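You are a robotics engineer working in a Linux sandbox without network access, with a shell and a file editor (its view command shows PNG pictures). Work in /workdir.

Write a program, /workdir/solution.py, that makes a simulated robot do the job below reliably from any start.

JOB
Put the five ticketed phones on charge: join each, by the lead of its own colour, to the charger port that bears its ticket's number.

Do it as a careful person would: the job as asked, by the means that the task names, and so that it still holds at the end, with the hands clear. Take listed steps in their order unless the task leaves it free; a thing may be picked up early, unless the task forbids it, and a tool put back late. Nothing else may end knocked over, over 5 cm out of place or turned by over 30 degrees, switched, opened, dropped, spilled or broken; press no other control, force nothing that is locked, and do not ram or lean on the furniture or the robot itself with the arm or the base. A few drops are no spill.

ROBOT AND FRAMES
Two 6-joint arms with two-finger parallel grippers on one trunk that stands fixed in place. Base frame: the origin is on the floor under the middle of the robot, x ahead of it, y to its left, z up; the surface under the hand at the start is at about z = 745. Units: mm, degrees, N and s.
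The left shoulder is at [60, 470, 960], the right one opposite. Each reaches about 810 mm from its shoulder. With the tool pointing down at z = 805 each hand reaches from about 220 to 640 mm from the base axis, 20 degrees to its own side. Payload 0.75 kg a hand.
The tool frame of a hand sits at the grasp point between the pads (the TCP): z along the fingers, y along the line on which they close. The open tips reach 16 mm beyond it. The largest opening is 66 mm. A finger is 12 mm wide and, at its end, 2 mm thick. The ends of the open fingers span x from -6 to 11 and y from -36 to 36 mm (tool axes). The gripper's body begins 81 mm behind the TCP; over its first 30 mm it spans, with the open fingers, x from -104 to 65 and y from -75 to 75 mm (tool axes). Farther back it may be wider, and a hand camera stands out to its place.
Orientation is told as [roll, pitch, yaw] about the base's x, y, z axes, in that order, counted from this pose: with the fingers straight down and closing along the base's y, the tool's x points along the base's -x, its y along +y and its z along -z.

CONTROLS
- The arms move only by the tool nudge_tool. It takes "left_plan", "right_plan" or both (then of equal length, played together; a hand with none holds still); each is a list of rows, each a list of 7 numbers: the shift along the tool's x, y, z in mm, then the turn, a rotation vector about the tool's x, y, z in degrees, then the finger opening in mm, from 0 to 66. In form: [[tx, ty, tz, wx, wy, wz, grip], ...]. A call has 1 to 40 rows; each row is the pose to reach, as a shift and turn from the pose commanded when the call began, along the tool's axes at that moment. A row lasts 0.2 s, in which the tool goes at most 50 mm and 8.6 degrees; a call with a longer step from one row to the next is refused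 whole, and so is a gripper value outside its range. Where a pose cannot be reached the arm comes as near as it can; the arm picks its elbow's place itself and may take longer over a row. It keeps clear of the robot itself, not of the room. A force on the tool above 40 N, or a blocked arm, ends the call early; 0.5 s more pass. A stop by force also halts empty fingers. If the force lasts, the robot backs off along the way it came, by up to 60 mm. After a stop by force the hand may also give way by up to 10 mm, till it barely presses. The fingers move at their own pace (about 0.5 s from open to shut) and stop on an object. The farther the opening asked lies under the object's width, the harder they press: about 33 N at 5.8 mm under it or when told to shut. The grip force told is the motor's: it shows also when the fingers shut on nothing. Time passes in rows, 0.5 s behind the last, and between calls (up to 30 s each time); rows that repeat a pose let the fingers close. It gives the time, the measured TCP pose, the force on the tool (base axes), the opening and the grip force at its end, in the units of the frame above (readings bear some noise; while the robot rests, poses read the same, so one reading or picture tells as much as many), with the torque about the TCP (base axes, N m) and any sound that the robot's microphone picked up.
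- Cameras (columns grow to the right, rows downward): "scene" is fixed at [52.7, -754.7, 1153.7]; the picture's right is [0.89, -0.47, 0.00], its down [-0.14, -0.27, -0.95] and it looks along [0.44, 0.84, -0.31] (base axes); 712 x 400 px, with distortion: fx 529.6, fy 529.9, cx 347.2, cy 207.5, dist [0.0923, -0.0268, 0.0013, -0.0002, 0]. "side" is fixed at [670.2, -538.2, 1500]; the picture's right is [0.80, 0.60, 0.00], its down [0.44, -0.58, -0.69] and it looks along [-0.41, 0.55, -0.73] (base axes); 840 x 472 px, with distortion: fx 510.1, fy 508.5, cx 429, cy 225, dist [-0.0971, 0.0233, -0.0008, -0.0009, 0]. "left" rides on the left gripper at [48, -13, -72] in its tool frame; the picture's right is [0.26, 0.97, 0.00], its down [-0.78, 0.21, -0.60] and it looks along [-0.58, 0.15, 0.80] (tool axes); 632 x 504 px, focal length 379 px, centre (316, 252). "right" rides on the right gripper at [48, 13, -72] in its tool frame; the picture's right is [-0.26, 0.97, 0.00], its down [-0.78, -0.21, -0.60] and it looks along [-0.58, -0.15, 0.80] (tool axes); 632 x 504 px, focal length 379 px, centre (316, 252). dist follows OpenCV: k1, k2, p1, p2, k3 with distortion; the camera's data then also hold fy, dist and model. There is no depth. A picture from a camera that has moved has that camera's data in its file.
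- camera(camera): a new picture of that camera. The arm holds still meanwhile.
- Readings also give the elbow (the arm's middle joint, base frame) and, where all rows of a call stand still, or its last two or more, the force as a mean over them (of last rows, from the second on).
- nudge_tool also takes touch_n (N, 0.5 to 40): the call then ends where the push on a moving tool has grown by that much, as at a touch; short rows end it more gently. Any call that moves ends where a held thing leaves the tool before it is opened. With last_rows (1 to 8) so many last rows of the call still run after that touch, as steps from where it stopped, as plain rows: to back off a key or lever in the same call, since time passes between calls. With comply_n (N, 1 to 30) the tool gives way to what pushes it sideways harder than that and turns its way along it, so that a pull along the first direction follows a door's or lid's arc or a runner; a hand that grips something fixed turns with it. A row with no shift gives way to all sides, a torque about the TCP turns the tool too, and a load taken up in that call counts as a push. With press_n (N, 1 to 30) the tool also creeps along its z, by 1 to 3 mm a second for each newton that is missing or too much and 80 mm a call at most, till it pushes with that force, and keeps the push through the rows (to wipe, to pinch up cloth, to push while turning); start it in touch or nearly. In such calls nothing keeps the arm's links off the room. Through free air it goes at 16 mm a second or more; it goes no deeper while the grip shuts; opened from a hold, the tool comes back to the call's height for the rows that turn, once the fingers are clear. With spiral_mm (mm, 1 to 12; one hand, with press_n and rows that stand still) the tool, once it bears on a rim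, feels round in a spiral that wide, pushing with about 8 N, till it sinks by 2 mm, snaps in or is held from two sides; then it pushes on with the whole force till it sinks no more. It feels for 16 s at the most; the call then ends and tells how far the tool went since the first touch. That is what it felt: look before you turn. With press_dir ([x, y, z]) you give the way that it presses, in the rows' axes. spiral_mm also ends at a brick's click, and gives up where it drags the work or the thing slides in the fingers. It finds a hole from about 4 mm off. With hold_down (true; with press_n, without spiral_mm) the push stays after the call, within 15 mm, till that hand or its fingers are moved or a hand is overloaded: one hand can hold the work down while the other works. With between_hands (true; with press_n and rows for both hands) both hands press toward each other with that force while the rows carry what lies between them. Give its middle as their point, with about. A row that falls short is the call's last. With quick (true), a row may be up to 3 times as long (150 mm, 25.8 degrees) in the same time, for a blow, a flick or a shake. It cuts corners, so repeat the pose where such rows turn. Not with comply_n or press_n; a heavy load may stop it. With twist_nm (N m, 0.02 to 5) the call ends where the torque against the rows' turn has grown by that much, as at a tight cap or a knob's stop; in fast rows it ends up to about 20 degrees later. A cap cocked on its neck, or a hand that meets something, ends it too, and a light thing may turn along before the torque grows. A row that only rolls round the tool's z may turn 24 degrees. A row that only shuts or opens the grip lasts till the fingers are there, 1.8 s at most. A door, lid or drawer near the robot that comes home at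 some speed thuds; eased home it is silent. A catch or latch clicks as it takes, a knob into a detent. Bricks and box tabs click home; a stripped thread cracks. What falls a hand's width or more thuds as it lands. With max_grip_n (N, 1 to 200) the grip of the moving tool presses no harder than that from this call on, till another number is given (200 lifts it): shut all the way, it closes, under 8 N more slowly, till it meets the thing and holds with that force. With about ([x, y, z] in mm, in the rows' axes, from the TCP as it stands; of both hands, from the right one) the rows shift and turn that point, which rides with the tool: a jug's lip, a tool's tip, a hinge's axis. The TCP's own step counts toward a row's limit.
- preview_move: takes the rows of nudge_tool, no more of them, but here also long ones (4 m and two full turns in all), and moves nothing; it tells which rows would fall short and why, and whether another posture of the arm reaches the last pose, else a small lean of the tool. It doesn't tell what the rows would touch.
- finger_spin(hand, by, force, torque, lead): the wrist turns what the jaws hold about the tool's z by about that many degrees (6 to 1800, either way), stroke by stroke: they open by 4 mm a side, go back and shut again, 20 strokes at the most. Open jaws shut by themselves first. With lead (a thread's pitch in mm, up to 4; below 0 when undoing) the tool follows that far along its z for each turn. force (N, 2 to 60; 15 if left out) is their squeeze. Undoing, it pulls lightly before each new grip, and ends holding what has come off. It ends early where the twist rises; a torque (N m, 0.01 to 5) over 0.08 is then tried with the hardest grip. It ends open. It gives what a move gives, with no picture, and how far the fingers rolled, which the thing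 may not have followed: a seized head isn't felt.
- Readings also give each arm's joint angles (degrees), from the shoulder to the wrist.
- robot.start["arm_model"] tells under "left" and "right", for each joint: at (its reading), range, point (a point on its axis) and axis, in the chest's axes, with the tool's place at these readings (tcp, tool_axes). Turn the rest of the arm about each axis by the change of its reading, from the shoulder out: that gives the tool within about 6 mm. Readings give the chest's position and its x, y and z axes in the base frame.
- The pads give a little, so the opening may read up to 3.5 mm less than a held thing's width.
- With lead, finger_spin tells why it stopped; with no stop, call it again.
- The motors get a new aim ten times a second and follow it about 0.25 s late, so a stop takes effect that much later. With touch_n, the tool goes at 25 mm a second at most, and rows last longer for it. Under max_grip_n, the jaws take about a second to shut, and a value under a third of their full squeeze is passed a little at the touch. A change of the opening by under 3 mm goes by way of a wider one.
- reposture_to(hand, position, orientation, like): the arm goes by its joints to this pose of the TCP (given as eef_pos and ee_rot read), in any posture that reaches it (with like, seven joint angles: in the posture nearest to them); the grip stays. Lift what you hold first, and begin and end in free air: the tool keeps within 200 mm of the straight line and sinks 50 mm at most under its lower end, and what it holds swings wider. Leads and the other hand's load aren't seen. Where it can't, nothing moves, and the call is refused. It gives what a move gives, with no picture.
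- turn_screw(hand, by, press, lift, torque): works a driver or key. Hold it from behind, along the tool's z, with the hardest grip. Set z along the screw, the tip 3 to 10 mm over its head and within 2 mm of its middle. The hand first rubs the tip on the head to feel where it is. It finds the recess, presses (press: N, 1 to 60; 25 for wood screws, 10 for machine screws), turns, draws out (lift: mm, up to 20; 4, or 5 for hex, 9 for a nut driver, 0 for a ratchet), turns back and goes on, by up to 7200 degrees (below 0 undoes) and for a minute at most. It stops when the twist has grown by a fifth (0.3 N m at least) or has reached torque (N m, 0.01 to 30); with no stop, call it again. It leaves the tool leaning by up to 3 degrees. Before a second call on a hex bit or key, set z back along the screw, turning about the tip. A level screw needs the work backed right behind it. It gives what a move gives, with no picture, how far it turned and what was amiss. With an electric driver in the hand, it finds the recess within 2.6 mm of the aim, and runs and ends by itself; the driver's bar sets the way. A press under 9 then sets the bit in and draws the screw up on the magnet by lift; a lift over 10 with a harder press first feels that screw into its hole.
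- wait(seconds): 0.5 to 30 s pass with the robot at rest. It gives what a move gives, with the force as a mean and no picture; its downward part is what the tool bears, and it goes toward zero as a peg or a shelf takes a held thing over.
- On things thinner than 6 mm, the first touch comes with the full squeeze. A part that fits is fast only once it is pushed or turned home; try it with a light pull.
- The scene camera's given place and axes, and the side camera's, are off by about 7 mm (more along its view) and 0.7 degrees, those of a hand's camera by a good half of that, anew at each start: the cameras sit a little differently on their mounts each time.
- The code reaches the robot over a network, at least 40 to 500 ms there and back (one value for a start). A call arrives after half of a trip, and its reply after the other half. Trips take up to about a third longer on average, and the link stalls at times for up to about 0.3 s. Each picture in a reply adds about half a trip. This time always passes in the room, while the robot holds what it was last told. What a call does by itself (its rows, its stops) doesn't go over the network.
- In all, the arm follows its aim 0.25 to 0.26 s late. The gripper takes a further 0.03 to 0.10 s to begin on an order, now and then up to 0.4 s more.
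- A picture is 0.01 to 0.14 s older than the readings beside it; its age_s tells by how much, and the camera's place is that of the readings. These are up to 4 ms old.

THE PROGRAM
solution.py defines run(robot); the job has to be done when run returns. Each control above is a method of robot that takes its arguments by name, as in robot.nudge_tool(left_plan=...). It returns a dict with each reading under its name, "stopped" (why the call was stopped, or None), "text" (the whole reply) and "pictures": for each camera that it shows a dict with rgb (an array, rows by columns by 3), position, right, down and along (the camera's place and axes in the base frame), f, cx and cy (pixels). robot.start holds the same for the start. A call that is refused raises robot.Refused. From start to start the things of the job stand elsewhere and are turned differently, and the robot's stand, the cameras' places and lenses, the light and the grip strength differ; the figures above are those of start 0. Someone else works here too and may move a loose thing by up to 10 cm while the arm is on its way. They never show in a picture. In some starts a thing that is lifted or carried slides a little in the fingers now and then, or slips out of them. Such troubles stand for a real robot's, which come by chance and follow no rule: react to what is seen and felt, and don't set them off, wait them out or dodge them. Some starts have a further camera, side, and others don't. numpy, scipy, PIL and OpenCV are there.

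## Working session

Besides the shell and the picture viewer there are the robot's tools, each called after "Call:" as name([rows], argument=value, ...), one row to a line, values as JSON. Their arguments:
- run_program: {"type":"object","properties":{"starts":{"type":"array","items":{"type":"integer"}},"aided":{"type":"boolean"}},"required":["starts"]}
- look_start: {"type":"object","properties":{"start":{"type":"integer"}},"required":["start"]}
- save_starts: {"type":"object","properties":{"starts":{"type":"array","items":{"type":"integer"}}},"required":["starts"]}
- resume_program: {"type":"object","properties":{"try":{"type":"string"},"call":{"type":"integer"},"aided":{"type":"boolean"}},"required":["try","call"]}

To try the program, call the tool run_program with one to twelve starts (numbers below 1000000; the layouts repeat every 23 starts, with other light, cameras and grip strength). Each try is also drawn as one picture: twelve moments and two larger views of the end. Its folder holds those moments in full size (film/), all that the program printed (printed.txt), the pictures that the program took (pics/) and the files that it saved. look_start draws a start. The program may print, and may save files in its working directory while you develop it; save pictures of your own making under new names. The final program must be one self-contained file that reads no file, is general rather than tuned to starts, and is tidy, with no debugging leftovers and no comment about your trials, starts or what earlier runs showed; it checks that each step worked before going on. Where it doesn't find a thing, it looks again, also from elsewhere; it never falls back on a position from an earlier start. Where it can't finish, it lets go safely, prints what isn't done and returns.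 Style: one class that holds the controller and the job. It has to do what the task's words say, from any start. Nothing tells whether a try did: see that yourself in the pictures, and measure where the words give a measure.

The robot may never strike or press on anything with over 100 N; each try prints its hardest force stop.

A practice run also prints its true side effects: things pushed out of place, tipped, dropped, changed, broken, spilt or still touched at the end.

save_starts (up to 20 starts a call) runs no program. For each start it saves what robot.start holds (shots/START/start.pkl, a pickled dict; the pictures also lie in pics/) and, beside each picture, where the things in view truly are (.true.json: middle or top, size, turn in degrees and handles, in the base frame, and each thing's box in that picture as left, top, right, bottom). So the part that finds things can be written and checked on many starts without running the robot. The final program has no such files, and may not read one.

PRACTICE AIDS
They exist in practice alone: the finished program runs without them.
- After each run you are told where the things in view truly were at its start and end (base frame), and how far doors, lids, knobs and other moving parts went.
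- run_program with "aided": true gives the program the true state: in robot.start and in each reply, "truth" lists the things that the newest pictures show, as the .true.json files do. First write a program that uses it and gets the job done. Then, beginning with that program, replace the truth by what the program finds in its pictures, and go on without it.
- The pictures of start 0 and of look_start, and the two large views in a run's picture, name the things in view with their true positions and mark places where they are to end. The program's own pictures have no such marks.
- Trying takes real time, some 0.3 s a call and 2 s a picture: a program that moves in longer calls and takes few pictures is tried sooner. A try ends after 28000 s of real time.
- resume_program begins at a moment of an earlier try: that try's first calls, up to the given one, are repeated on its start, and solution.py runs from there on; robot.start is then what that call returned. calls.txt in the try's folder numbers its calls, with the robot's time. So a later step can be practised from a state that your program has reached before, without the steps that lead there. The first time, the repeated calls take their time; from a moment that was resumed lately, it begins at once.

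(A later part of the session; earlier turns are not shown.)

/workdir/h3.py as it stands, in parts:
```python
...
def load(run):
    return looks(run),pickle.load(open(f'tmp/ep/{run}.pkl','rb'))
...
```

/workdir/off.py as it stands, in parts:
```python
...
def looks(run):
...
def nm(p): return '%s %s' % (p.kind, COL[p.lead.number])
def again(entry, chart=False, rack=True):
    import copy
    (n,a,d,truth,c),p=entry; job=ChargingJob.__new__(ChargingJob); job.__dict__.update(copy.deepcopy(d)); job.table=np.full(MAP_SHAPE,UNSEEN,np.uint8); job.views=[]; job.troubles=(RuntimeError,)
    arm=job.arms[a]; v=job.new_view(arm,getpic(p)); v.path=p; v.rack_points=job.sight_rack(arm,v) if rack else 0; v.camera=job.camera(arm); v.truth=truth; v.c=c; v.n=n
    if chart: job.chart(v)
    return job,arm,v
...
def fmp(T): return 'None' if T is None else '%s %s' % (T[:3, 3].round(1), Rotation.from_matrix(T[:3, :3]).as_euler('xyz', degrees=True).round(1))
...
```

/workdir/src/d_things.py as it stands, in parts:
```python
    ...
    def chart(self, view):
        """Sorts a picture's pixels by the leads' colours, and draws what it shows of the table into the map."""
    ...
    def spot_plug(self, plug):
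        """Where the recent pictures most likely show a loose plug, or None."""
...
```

```bash
cd /workdir && cat final_run.py; grep -n "CK 6[0-9][0-9]\|CK 7[0-2]" runs/024_start42/notes.txt; awk '/^CK 633/,/^CK 739/' runs/024_start42/notes.txt | grep -v "^  #[0-9]* [lr] \|trim to" | cut -c1-220 | head -120
```

```text
def run(robot):
    ChargingJob(robot).work()
1006:CK 633 t1052 ADVANCE large blue
1087:CK 686 t1138 INSPECT
1141:CK 717 t1184 ADVANCE large red
1167:CK 728 t1204 PHONES
CK 633 t1052 ADVANCE large blue
  #636 look l 23 [-0.1  0.1 -0. ] [-0.1  0.2  0.3]
   fit large blue [-130.8  189.9    4.2] [-0.   0.7 52. ] q 0.67 m 0.62 looks 1 cpu 0.1
  #638 look l 67 [ 0.1  0.  -0. ] [-0.1 -0.  -0. ]
   fit large blue [-130.1  190.9    4. ] [ 0.1 -2.  53.6] q 0.97 m 0.92 looks 1 cpu 0.3
 found large blue [-130.1  190.9    4. ] [ 0.1 -2.  53.6] TRUE [-130.8  190.7    4. ] yaw 52.0 tilt 90 z[0. 9.]
   covers []
 leg left passed cost 1.5 grip 0.0 [ 5.7  0.  13.7] [ 0. 12.  0.] 30.711633596046408 behind 1 draw 25 body cpu 0.4
  #640 look l 0 [-0.  0.  0.] [0. 0. 0.]
   approach [-129.8  190.2    4.4] [ 0.6  2.6 52.7] TRUE [-130.8  190.7    4. ] yaw 52.0 tilt 90 z[0. 9.] goal [-126.4  194.8   18.2] [ 0.  12.  52.7]
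 grip 1 -> 0.0 15.8 F [ 0.8 -1.   0.7]
   settled 1.7 above
 grip 30.711633596046408 -> 31.1 0.1 F [0.4 0.3 0.1]
   settled -0.0 above
 grip 0 -> 16.1 22.9 F [-1.7  0.8  0.9]
  #649 look l 0 [-0. -0.  0.] [-0.  0.  0.]
 held True [ 5.4 -0.2 12.6] [ 0.4 10.9  0.3] [-145.3  170.9   50.1] [ 1.4  1.9 52.2] TRUE [-145.8  171.7   50. ] yaw 52.0 tilt 90 z[45. 54.]
 MEETING False [-7.  13.1] ('[-146.   -40.5  145.4] [-99.5  -1.6   9.2]', '[-161.5  -76.1  150.2] [ 81.6  -5.4 -12.6]') cpu 0.3
 PASS from left
  #651 look l 26 [-0.  -0.1  0. ] [-0.   0.1 -0.1]
 held True [ 5.9  0.4 13.5] [-1.5  9.2 -0.4] [-150.9  -57.3  148.9] [-97.7   0.5  18.3] TRUE [-166.9  -62.9  147. ] yaw 200.0 tilt 90 z[138. 157.]
  #653 look r 34 [-0. -0. -0.] [-0.1  0.1 -0.1]
   settled -2.0 above
   settled 0.9 above
 grip 0 -> 16.1 23.0 F [-1.4 -2.5  1.4]
 grip 25.9 -> 26.2 0.1 F [0.5 0.2 1.1]
  #661 look r 13 [-0.  0.  0.] [0.  0.  0.1]
 held True [-23.6  -0.3  14.4] [  2.9 -33.5  -2. ] [-148.6  -54.9  149. ] [80.4 -1.  19.9] TRUE [-166.   -61.8  149. ] yaw 199.0 tilt 90 z[140. 159.]
 PASSED t1105
  #665 look r 50 [-0.  -0.1  0. ] [-0.5  0.  -0.2]
 held True [-22.6  -0.3  14.2] [  2.7 -35.   -1.6] [-34.5 -62.3  39. ] [ 0.1  1.8 -0.3] TRUE [-52.4 -61.9  40. ] yaw 179.0 tilt 88 z[35. 45.]
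  #667 look r 39 [ 0. -0.  0.] [ 0.1 -0.2 -0.2]
 held True [-22.2  -0.3  14.2] [  2.7 -34.8  -1.6] [-22.8 -61.4  41. ] [ 0.2 -0.2  0.1] TRUE [-40.4 -61.   41. ] yaw 180.0 tilt 90 z[37. 46.]
      #671 tip [-1.2  0.1  0.3] F [-2.4 -3.2  2. ] e [-0.3  1.  -0.5 -0.3  0.1  0.1] w 15.9
      #672 tip [2.1 0.1 1.8] F [-2.  -2.7 -0.4] e [-0.5  0.6  0.3 -0.5 -0.6  0.4] w 15.9
      #673 tip [3.4 0.6 1.3] F [-8.  -7.4  3.7] e [-0.7  0.9  0.  -0.7 -1.1  0.3] w 15.9
      #674 tip [3.7 0.6 1.1] F [-9.9 -8.1  4.3] e [-0.7  1.1 -0.6 -0.7 -1.3  0.1] w 15.9
      #675 tip [4.4 0.8 0.8] F [-12.1  -8.3   2.9] e [-1.1  1.  -0.8 -1.  -1.3  0.2] w 16.0
      #676 tip [5.3 0.7 0.6] F [-10.9  -8.    3.6] e [-1.1  1.1 -1.  -0.9 -1.1  0.1] w 16.0
      #677 tip [5.5 0.7 0.5] F [-10.   -8.1   3.1] e [-1.2  1.1 -0.9 -0.9 -1.1  0.2] w 16.0
      #678 tip [5.8 0.7 0.5] F [-11.7  -7.8   3.2] e [-1.7  1.  -0.9 -1.2 -1.2  0.2] w 16.0
      #679 tip [6.4 0.5 0.5] F [-13.   -8.4   3.4] e [-2.2  0.9 -1.1 -1.3 -1.2 -0.1] w 16.0
      #680 tip [6.6 0.5 0.5] F [-13.6  -8.9   4.4] e [-2.2  0.8 -1.1 -1.2 -1.1 -0.2] w 16.0
      #681 tip [8.2 0.5 0.7] F [-12.5  -6.    1.5] e [-2.5  0.8 -1.1 -1.6 -0.9 -0.1] w 16.0
      #682 tip [9.1 0.4 0.7] F [-13.8  -8.5   1.9] e [-2.7  0.7 -1.2 -1.3 -0.8 -0.2] w 16.0
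    heard 683 ['heard: snap']
      #683 tip [10.3  0.5  0.4] F [-13.9  -9.1   2.1] e [-2.6  0.5 -0.7 -1.4 -1.  -0.1] w 16.0
      #684 tip [10.2  0.3  0.5] F [-3.9 -5.6  1.7] e [-0.  -0.  -0.   0.  -0.7 -0.2] w 16.0
 FEED right large blue [0. 0.] from [-1.3  0.   0.2] to [10.2  0.3  0.5] SNAP True calls 14
 grip 24.0 -> 24.0 0.0 F [ 0.2  0.8 -0.4]
CK 686 t1138 INSPECT
  #688 look r 56 [ 0.1  0.  -0.1] [-0.1  0.  -0.1]
   phone purple [  -0.5 -310.    40. ] [0. 0. 0.] [-1.  0.  0.]
  #690 look r 47 [ 0.1  0.  -0. ] [-0.1 -0.2 -0.2]
   phone purple [   0. -310.   40.] [0. 0. 0.] [-1.  0.  0.]
   seat small purple (np.float64(1.0), np.float64(1.3223082784243863)) TRUE [  -1.3 -309.1   40. ] yaw -7.0 tilt 91 z[35. 44.]
  #692 look r 75 [-0. -0. -0.] [-0.1 -0.   0.1]
   phone green [   0. -220.   40.] [0. 0. 0.] [0. 0. 0.]
  #694 look r 63 [0. 0. 0.] [ 0.1 -0.1  0.3]
   phone green [   0. -220.   40.] [0. 0. 0.] [0. 0. 0.]
   seat small green (np.float64(1.0), np.float64(1.5130760699764616)) TRUE [ -18.6 -215.6   40. ] yaw 171.0 tilt 91 z[35. 44.]
  #696 look r 57 [-0.  -0.1  0. ] [ 0.   0.3 -0. ]
   phone blue [  -2.5 -130.    40. ] [0. 0. 0.] [-2.  0.  0.]
  #698 look r 57 [ 0. -0. -0.] [0.1 0.1 0.1]
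   phone blue [  -2. -130.   40.] [0. 0. 0.] [-2.  0.  0.]
   seat small blue (np.float64(1.0), np.float64(0.6965221694638235)) TRUE [ -19.7 -130.8   40. ] yaw 179.0 tilt 91 z[35. 44.]
  #700 look r 42 [-0.  -0.1  0. ] [-0.2  0.3 -0.1]
   seat large blue (np.float64(1.0), np.float64(-0.08474925232804445)) TRUE [-17.4 -61.7  40. ] yaw 178.0 tilt 89 z[35. 45.]
  #703 look l 31 [ 0. -0. -0.] [-0.  -0.  -0.2]
   seat large red (np.float64(1.0), np.float64(2.674998561589131)) TRUE [ -2.6 -31.   39. ] yaw -7.0 tilt 93 z[34. 45.]
  #705 look l 45 [-0.1  0.  -0. ] [-0.   0.3  0.4]
   seat large purple (np.float64(1.0), np.float64(0.8326650826974358)) TRUE [-0.6  0.4 40. ] yaw -4.0 tilt 91 z[35. 45.]
  #707 look l 47 [-0.1  0.  -0. ] [-0.2  0.1 -0.1]
   seat large green (np.float64(1.0), np.float64(0.4774521499047682)) TRUE [-0.6 31.  40. ] yaw 0.0 tilt 91 z[35. 45.]
  #709 look l 51 [-0.  0.  0.] [-0.3 -0.1 -0.1]
   seat large yellow (np.float64(1.0), np.float64(0.7752091639271245)) TRUE [-18.4  62.1  40. ] yaw 179.0 tilt 90 z[35. 45.]
  #711 look l 69 [ 0.  0. -0.] [-0.2  0.1  0. ]
   phone yellow [ -0.5 130.   40. ] [0. 0. 0.] [0. 0. 0.]
  #713 look l 65 [-0.   0.1 -0.1] [-0.2  0.3  0.1]
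   phone yellow [  0. 130.  40.] [0. 0. 0.] [0. 0. 0.]
   seat small yellow (np.float64(1.0), np.float64(1.0932387338468446)) TRUE [-18.7 128.4  40. ] yaw 184.0 tilt 91 z[35. 44.]
  #715 look l 50 [-0.   0.1 -0. ] [0.  0.2 0. ]
   phone red [  0. 220.  40.] [0. 0. 0.] [0. 0. 0.]
  #717 look l 46 [0. 0. 0.] [ 0.1 -0.  -0. ]
   phone red [  0. 220.  40.] [0. 0. 0.] [0. 0. 0.]
   seat small red (np.float64(1.0), np.float64(0.41722556666868793)) TRUE [ -0.3 219.5  40. ] yaw 3.0 tilt 90 z[36. 44.]
INSPECTED ['large red']
TRIED large blue True t1184
CK 717 t1184 ADVANCE large red
  #719 look l 18 [-0. -0. -0.] [-0.   0.2  0. ]
   fit large red [  1.8 -46.2   4.2] [  0.    3.5 -32. ] q 0.51 m 0.51 looks 1 cpu 0.8
  #721 look l 22 [ 0. -0.  0.] [-0.1 -0.1  0. ]
   fit large red [ -3.1 -30.2  41. ] [ 0.5 -1.9 -6.8] q 0.89 m 0.89 looks 2 cpu 0.5
 found large red [ -3.1 -30.2  41. ] [ 0.5 -1.9 -6.8] TRUE [ -2.6 -31.   39. ] yaw -7.0 tilt 93 z[34. 45.]
   covers [(70, 42, 42)]
 noleg
  #723 look l 0 [-0. -0. -0.] [-0.  0.  0.]
   covers [(70, 42, 42)]
 noleg
  #725 look l 34 [ 0. -0. -0.] [0.  0.2 0.1]
   covers [(65, 42, 42), (105, 42, 42)]
 noleg
  #727 look l 58 [-0.1 -0.   0. ] [-0.4  0.1  0.1]
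   covers [(70, 42, 42)]
 noleg
SETBACK large red RuntimeError('no hand reaches it')
   recover left
   recover right
CK 728 t1204 PHONES
  #730 look r 57 [ 0.1  0.  -0.1] [-0.1 -0.   0.1]
   phone purple [  -0.5 -310.    40. ] [0. 0. 0.] [-1.  0.  0.]
  #732 look r 84 [-0.  0. -0.] [ 0.1 -0.   0. ]
   phone green [   0. -220.   40.] [0. 0. 0.] [0. 0. 0.]
  #734 look r 54 [-0.1 -0.   0.1] [ 0.2  0.2 -0.1]
   phone blue [  -2.5 -130.    40. ] [0. 0. 0.] [-2.  0.  0.]
  #737 look l 66 [ 0.   0.  -0.1] [-0.3  0.1  0.1]
   phone yellow [ -0.5 130.   40. ] [0. 0. 0.] [0. 0. 0.]
  #739 look l 49 [-0.   0.1 -0. ] [ 0.   0.1 -0. ]
   phone red [  0. 220.  40.] [0. 0. 0.] [0. 0. 0.]
TRIED large red False t1223
```

```bash
cd /workdir && cat runs/024_start42/printed.txt | head; grep -h "   seat " runs/024_start*/notes.txt | cut -c1-150 | awk '{print}' | grep -v "None" | sed 's/np.float64//g' | awk '{g=$5; gsub(/[()]/,"",g); if (g+0>1.5) print}' | sort | uniq | head -50
```

```text
Setback with the large plug for bay 1: the left hand did not get to its place
Setback with the large plug for bay 1: the fingers came down on something
Setback with the large plug for bay 5: no hand reaches it
Setback with the large plug for bay 5: no hand reaches it
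Setback with the large plug for bay 5: no hand reaches it
Setback with the large plug for bay 5: no hand reaches it
Setback with the large plug for bay 5: no hand reaches it
Setback with the large plug for bay 5: no hand reaches it
Setback with the large plug for bay 5: no hand reaches it
Setback with the large plug for bay 5: no hand reaches it
   seat large red ((1.0), (1.6395223351400314)) TRUE [ -1.6 -30.4  39. ] yaw -3.0 tilt 92 z[34. 45.]
   seat large red ((1.0), (1.66026853821342)) TRUE [ -1.6 -31.   40. ] yaw 0.0 tilt 91 z[35. 45.]
   seat large red ((1.0), (2.2699631198898)) TRUE [ -2.6 -31.6  39. ] yaw 3.0 tilt 93 z[34. 45.]
   seat large red ((1.0), (2.674998561589131)) TRUE [ -2.6 -31.   39. ] yaw -7.0 tilt 93 z[34. 45.]
   seat small blue ((1.0), (1.5334156651451407)) TRUE [  -2.3 -130.6   40. ] yaw -4.0 tilt 91 z[35. 44.]
   seat small green ((1.0), (1.5130760699764616)) TRUE [ -18.6 -215.6   40. ] yaw 171.0 tilt 91 z[35. 44.]
   seat small purple ((1.0), (2.5673769087360196)) TRUE [  -1.5 -310.1   38. ] yaw -14.0 tilt 96 z[33. 44.]
   seat small purple ((1.0), (2.605804426543232)) TRUE [  -1.5 -310.1   38. ] yaw -14.0 tilt 96 z[33. 44.]
   seat small red ((1.0), (1.5997721450553561)) TRUE [ -0.3 219.6  39. ] yaw 4.0 tilt 92 z[35. 44.]
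   seat small red ((1.0), (1.6515873446508067)) TRUE [ -1.3 219.8  39. ] yaw 5.0 tilt 94 z[34. 44.]
   seat small red ((1.0), (2.2737214995127673)) TRUE [ -1.3 218.8  39. ] yaw 5.0 tilt 96 z[33. 44.]
```

```bash
cd /workdir && cat > s2.py <<'EOF'
import re,glob,sys,collections
tot=0; hist=collections.Counter()
for f in sorted(glob.glob('runs/02[1-4]_start*/notes.txt')):
    txt=open(f).read()
    for blk in re.findall(r' INSPECT\n(.*?)INSPECTED(.*?)\n',txt,flags=re.S):
        d=collections.OrderedDict()
        for m in re.finditer(r'seat (\w+ \w+) \((?:np.float64\()?([-\d.e]+)\)?, (?:np.float64\()?([-\d.e]+|None)\)?\)(.*)',blk[0]):
            d.setdefault(m.group(1),[]).append((round(float(m.group(2)),2),None if m.group(3)=='None' else round(float(m.group(3)),1),m.group(4)))
        for k,v in d.items():
            tot+=1
            if len(v)>1 or v[0][1] is None or v[0][1]>1.9: print(f.split('/')[1],k,[(a,b) for a,b,c in v],v[-1][2][:60],'OUT' if k in blk[1] else '')
print(tot)
EOF
python s2.py
```

```text
022_start17 small red [(1.0, 2.5)]  TRUE [ -1.5 218.1  39. ] yaw 14.0 tilt 94 z[34. 44.] 
022_start7 large blue [(-1.0, None)]  TRUE [-138.1  -36.9    4. ] yaw 46.0 tilt 90 z[0. 9.] OUT
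022_start7 large yellow [(-1.0, None), (-1.0, None), (-1.0, None)]  TRUE [-77.1   7.1  10. ] yaw -20.0 tilt 87 z[ 0. 19.] OUT
022_start8 large red [(1.0, 2.4)]  TRUE [ -2.6 -30.7  39. ] yaw 2.0 tilt 93 z[34. 45.] 
023_start24 small red [(-1.0, None), (-1.0, None), (-0.83, None)]  TRUE [-26.6 181.    4. ] yaw 43.0 tilt 90 z[0. 8.] OUT
023_start26 small green [(1.0, None), (1.0, -0.1)]  TRUE [ -19.7 -219.7   40. ] yaw 178.0 tilt 90 z[36. 44.] 
023_start26 large red [(1.0, 2.2)]  TRUE [ -2.6 -31.4  39. ] yaw 4.0 tilt 93 z[34. 45.] 
023_start38 small green [(1.0, None), (1.0, None), (1.0, 0.6)]  TRUE [ -18.7 -219.4   40. ] yaw 176.0 tilt 92 z[35. 44.] 
023_start39 small green [(-1.0, None), (-1.0, None), (-1.0, None)]  TRUE [-120.9  -83.2    6. ] yaw -69.0 tilt 90 z[ 0. 13.] OUT
023_start45 small red [(0.83, 2.9), (0.83, 3.0), (1.0, 3.2)]  TRUE [ -2.7 217.8  39. ] yaw 19.0 tilt 92 z[35. 44.] OUT
024_start29 large red [(-1.0, None), (-1.0, None), (-1.0, None)]  TRUE [-10.4 133.9   7. ] yaw -57.0 tilt 72 z[-3. 17.] OUT
024_start31 large red [(1.0, 2.3)]  TRUE [ -2.6 -31.6  39. ] yaw 3.0 tilt 93 z[34. 45.] 
024_start40 small purple [(1.0, 2.6), (1.0, 2.6)]  TRUE [  -1.5 -310.1   38. ] yaw -14.0 tilt 96 z[33. 44.] 
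024_start40 small red [(1.0, 2.3)]  TRUE [ -1.3 218.8  39. ] yaw 5.0 tilt 96 z[33. 44.] 
024_start42 large red [(1.0, 2.7)]  TRUE [ -2.6 -31.   39. ] yaw -7.0 tilt 93 z[34. 45.] OUT
024_start56 large red [(-1.0, None), (-1.0, None), (-1.0, None)]  TRUE [-18.6 -17.1   6. ] yaw -1.0 tilt 82 z[-1. 12.] OUT
397
```

```bash
cd /workdir && cat > s3.py <<'EOF'
from off import *
import re,sys
# can the general search find a plug that sits in its hole?
for run in sys.argv[1:]:
    L=looks(run); notes=open(f'runs/{run}/notes.txt').read()
    H=[(int(m.group(1)),m.group(2)) for m in re.finditer(r'#(\d+) look .*\n(?:   phone.*\n)?   seat (\w+ \w+)',notes)][-10:]
    for n,name in H:
        j,a,v=again(L[n]); p=[p for p in j.plugs if nm(p)==name][0]; p.seated=False; p.seen=False
        j.chart(v)
        if p.kind=='small':
            _,_,v2=again(L[n-2]) if n-2 in L else (0,0,None)
            if v2: j.chart(v2)
        f=j.spot_plug(p)
        print(run,name,f and (fmp(f.pose),round(f.quality,2),f.close_looks),p.hole)
EOF
python s3.py 024_start42 024_start25
```

```text
024_start42 small purple ('[   7.  -310.5   18.3] [-0.1 18.1 -6.9]', np.float64(0.71), np.int64(1)) -310
024_start42 small green ('[   1.7 -218.1   21.5] [-0.1 28.1 -6.8]', np.float64(0.81), np.int64(1)) -220
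024_start42 small blue ('[  -4.1 -131.    32.1] [ 0.2 24.3 -2.1]', np.float64(0.77), np.int64(1)) -130
024_start42 large blue ('[-32.8 -63.   16.1] [ 90. -21. 176.]', np.float64(0.39), np.int64(1)) -62
024_start42 large red ('[-28.5 -23.4  19.5] [ 90.  -0. 165.]', np.float64(0.52), np.int64(1)) -31
024_start42 large purple ('[13.6  2.  20.1] [  0.  -10.5  -4. ]', np.float64(0.79), np.int64(1)) 0
024_start42 large green ('[11.9 32.6 21.2] [0. 0. 0.]', np.float64(0.78), np.int64(1)) 31
024_start42 large yellow ('[ 8.2 62.6 26.5] [ 0.  0. -2.]', np.float64(0.77), np.int64(1)) 62
024_start42 small yellow ('[ -9.9 128.7  39.6] [-1.  33.3  3.6]', np.float64(0.73), np.int64(1)) 130
024_start42 small red ('[ -7.  219.2  36.1] [ 0.8 33.3  4.8]', np.float64(0.76), np.int64(1)) 220
024_start25 small purple ('[   2.  -310.7   23.2] [-0.1 29.1 -4.7]', np.float64(0.76), np.int64(1)) -310
024_start25 small green ('[  15.4 -222.5    3.4] [-0.1 14.2 -4.3]', np.float64(0.68), np.int64(1)) -220
024_start25 small blue ('[  -8.6 -129.9   38.8] [ 1.9 33.  -2.9]', np.float64(0.79), np.int64(1)) -130
024_start25 large blue ('[ -98.5 -129.5    5.8] [   0.    -3.5 -126. ]', np.float64(0.36), np.int64(1)) -62
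024_start25 large red ('[-97.7  78.2   8.5] [  0.  -10.5 130. ]', np.float64(0.4), np.int64(1)) -31
024_start25 large purple ('[11.5  1.6 22.3] [-0.3 -3.5  2.5]', np.float64(0.81), np.int64(1)) 0
024_start25 large green ('[14.3 31.3 18.8] [-0.3 -3.6 -0.4]', np.float64(0.85), np.int64(1)) 31
024_start25 large yellow ('[15.9 64.7 16.8] [ 0.1 -9.9 -2. ]', np.float64(0.68), np.int64(1)) 62
024_start25 small yellow ('[-99.4 104.9  12.5] [ 90.  -17.5   6. ]', np.float64(0.68), np.int64(0)) 130
024_start25 small red ('[ -9.5 219.2  40. ] [-0.7 33.5  3.5]', np.float64(0.76), np.int64(1)) 220
```

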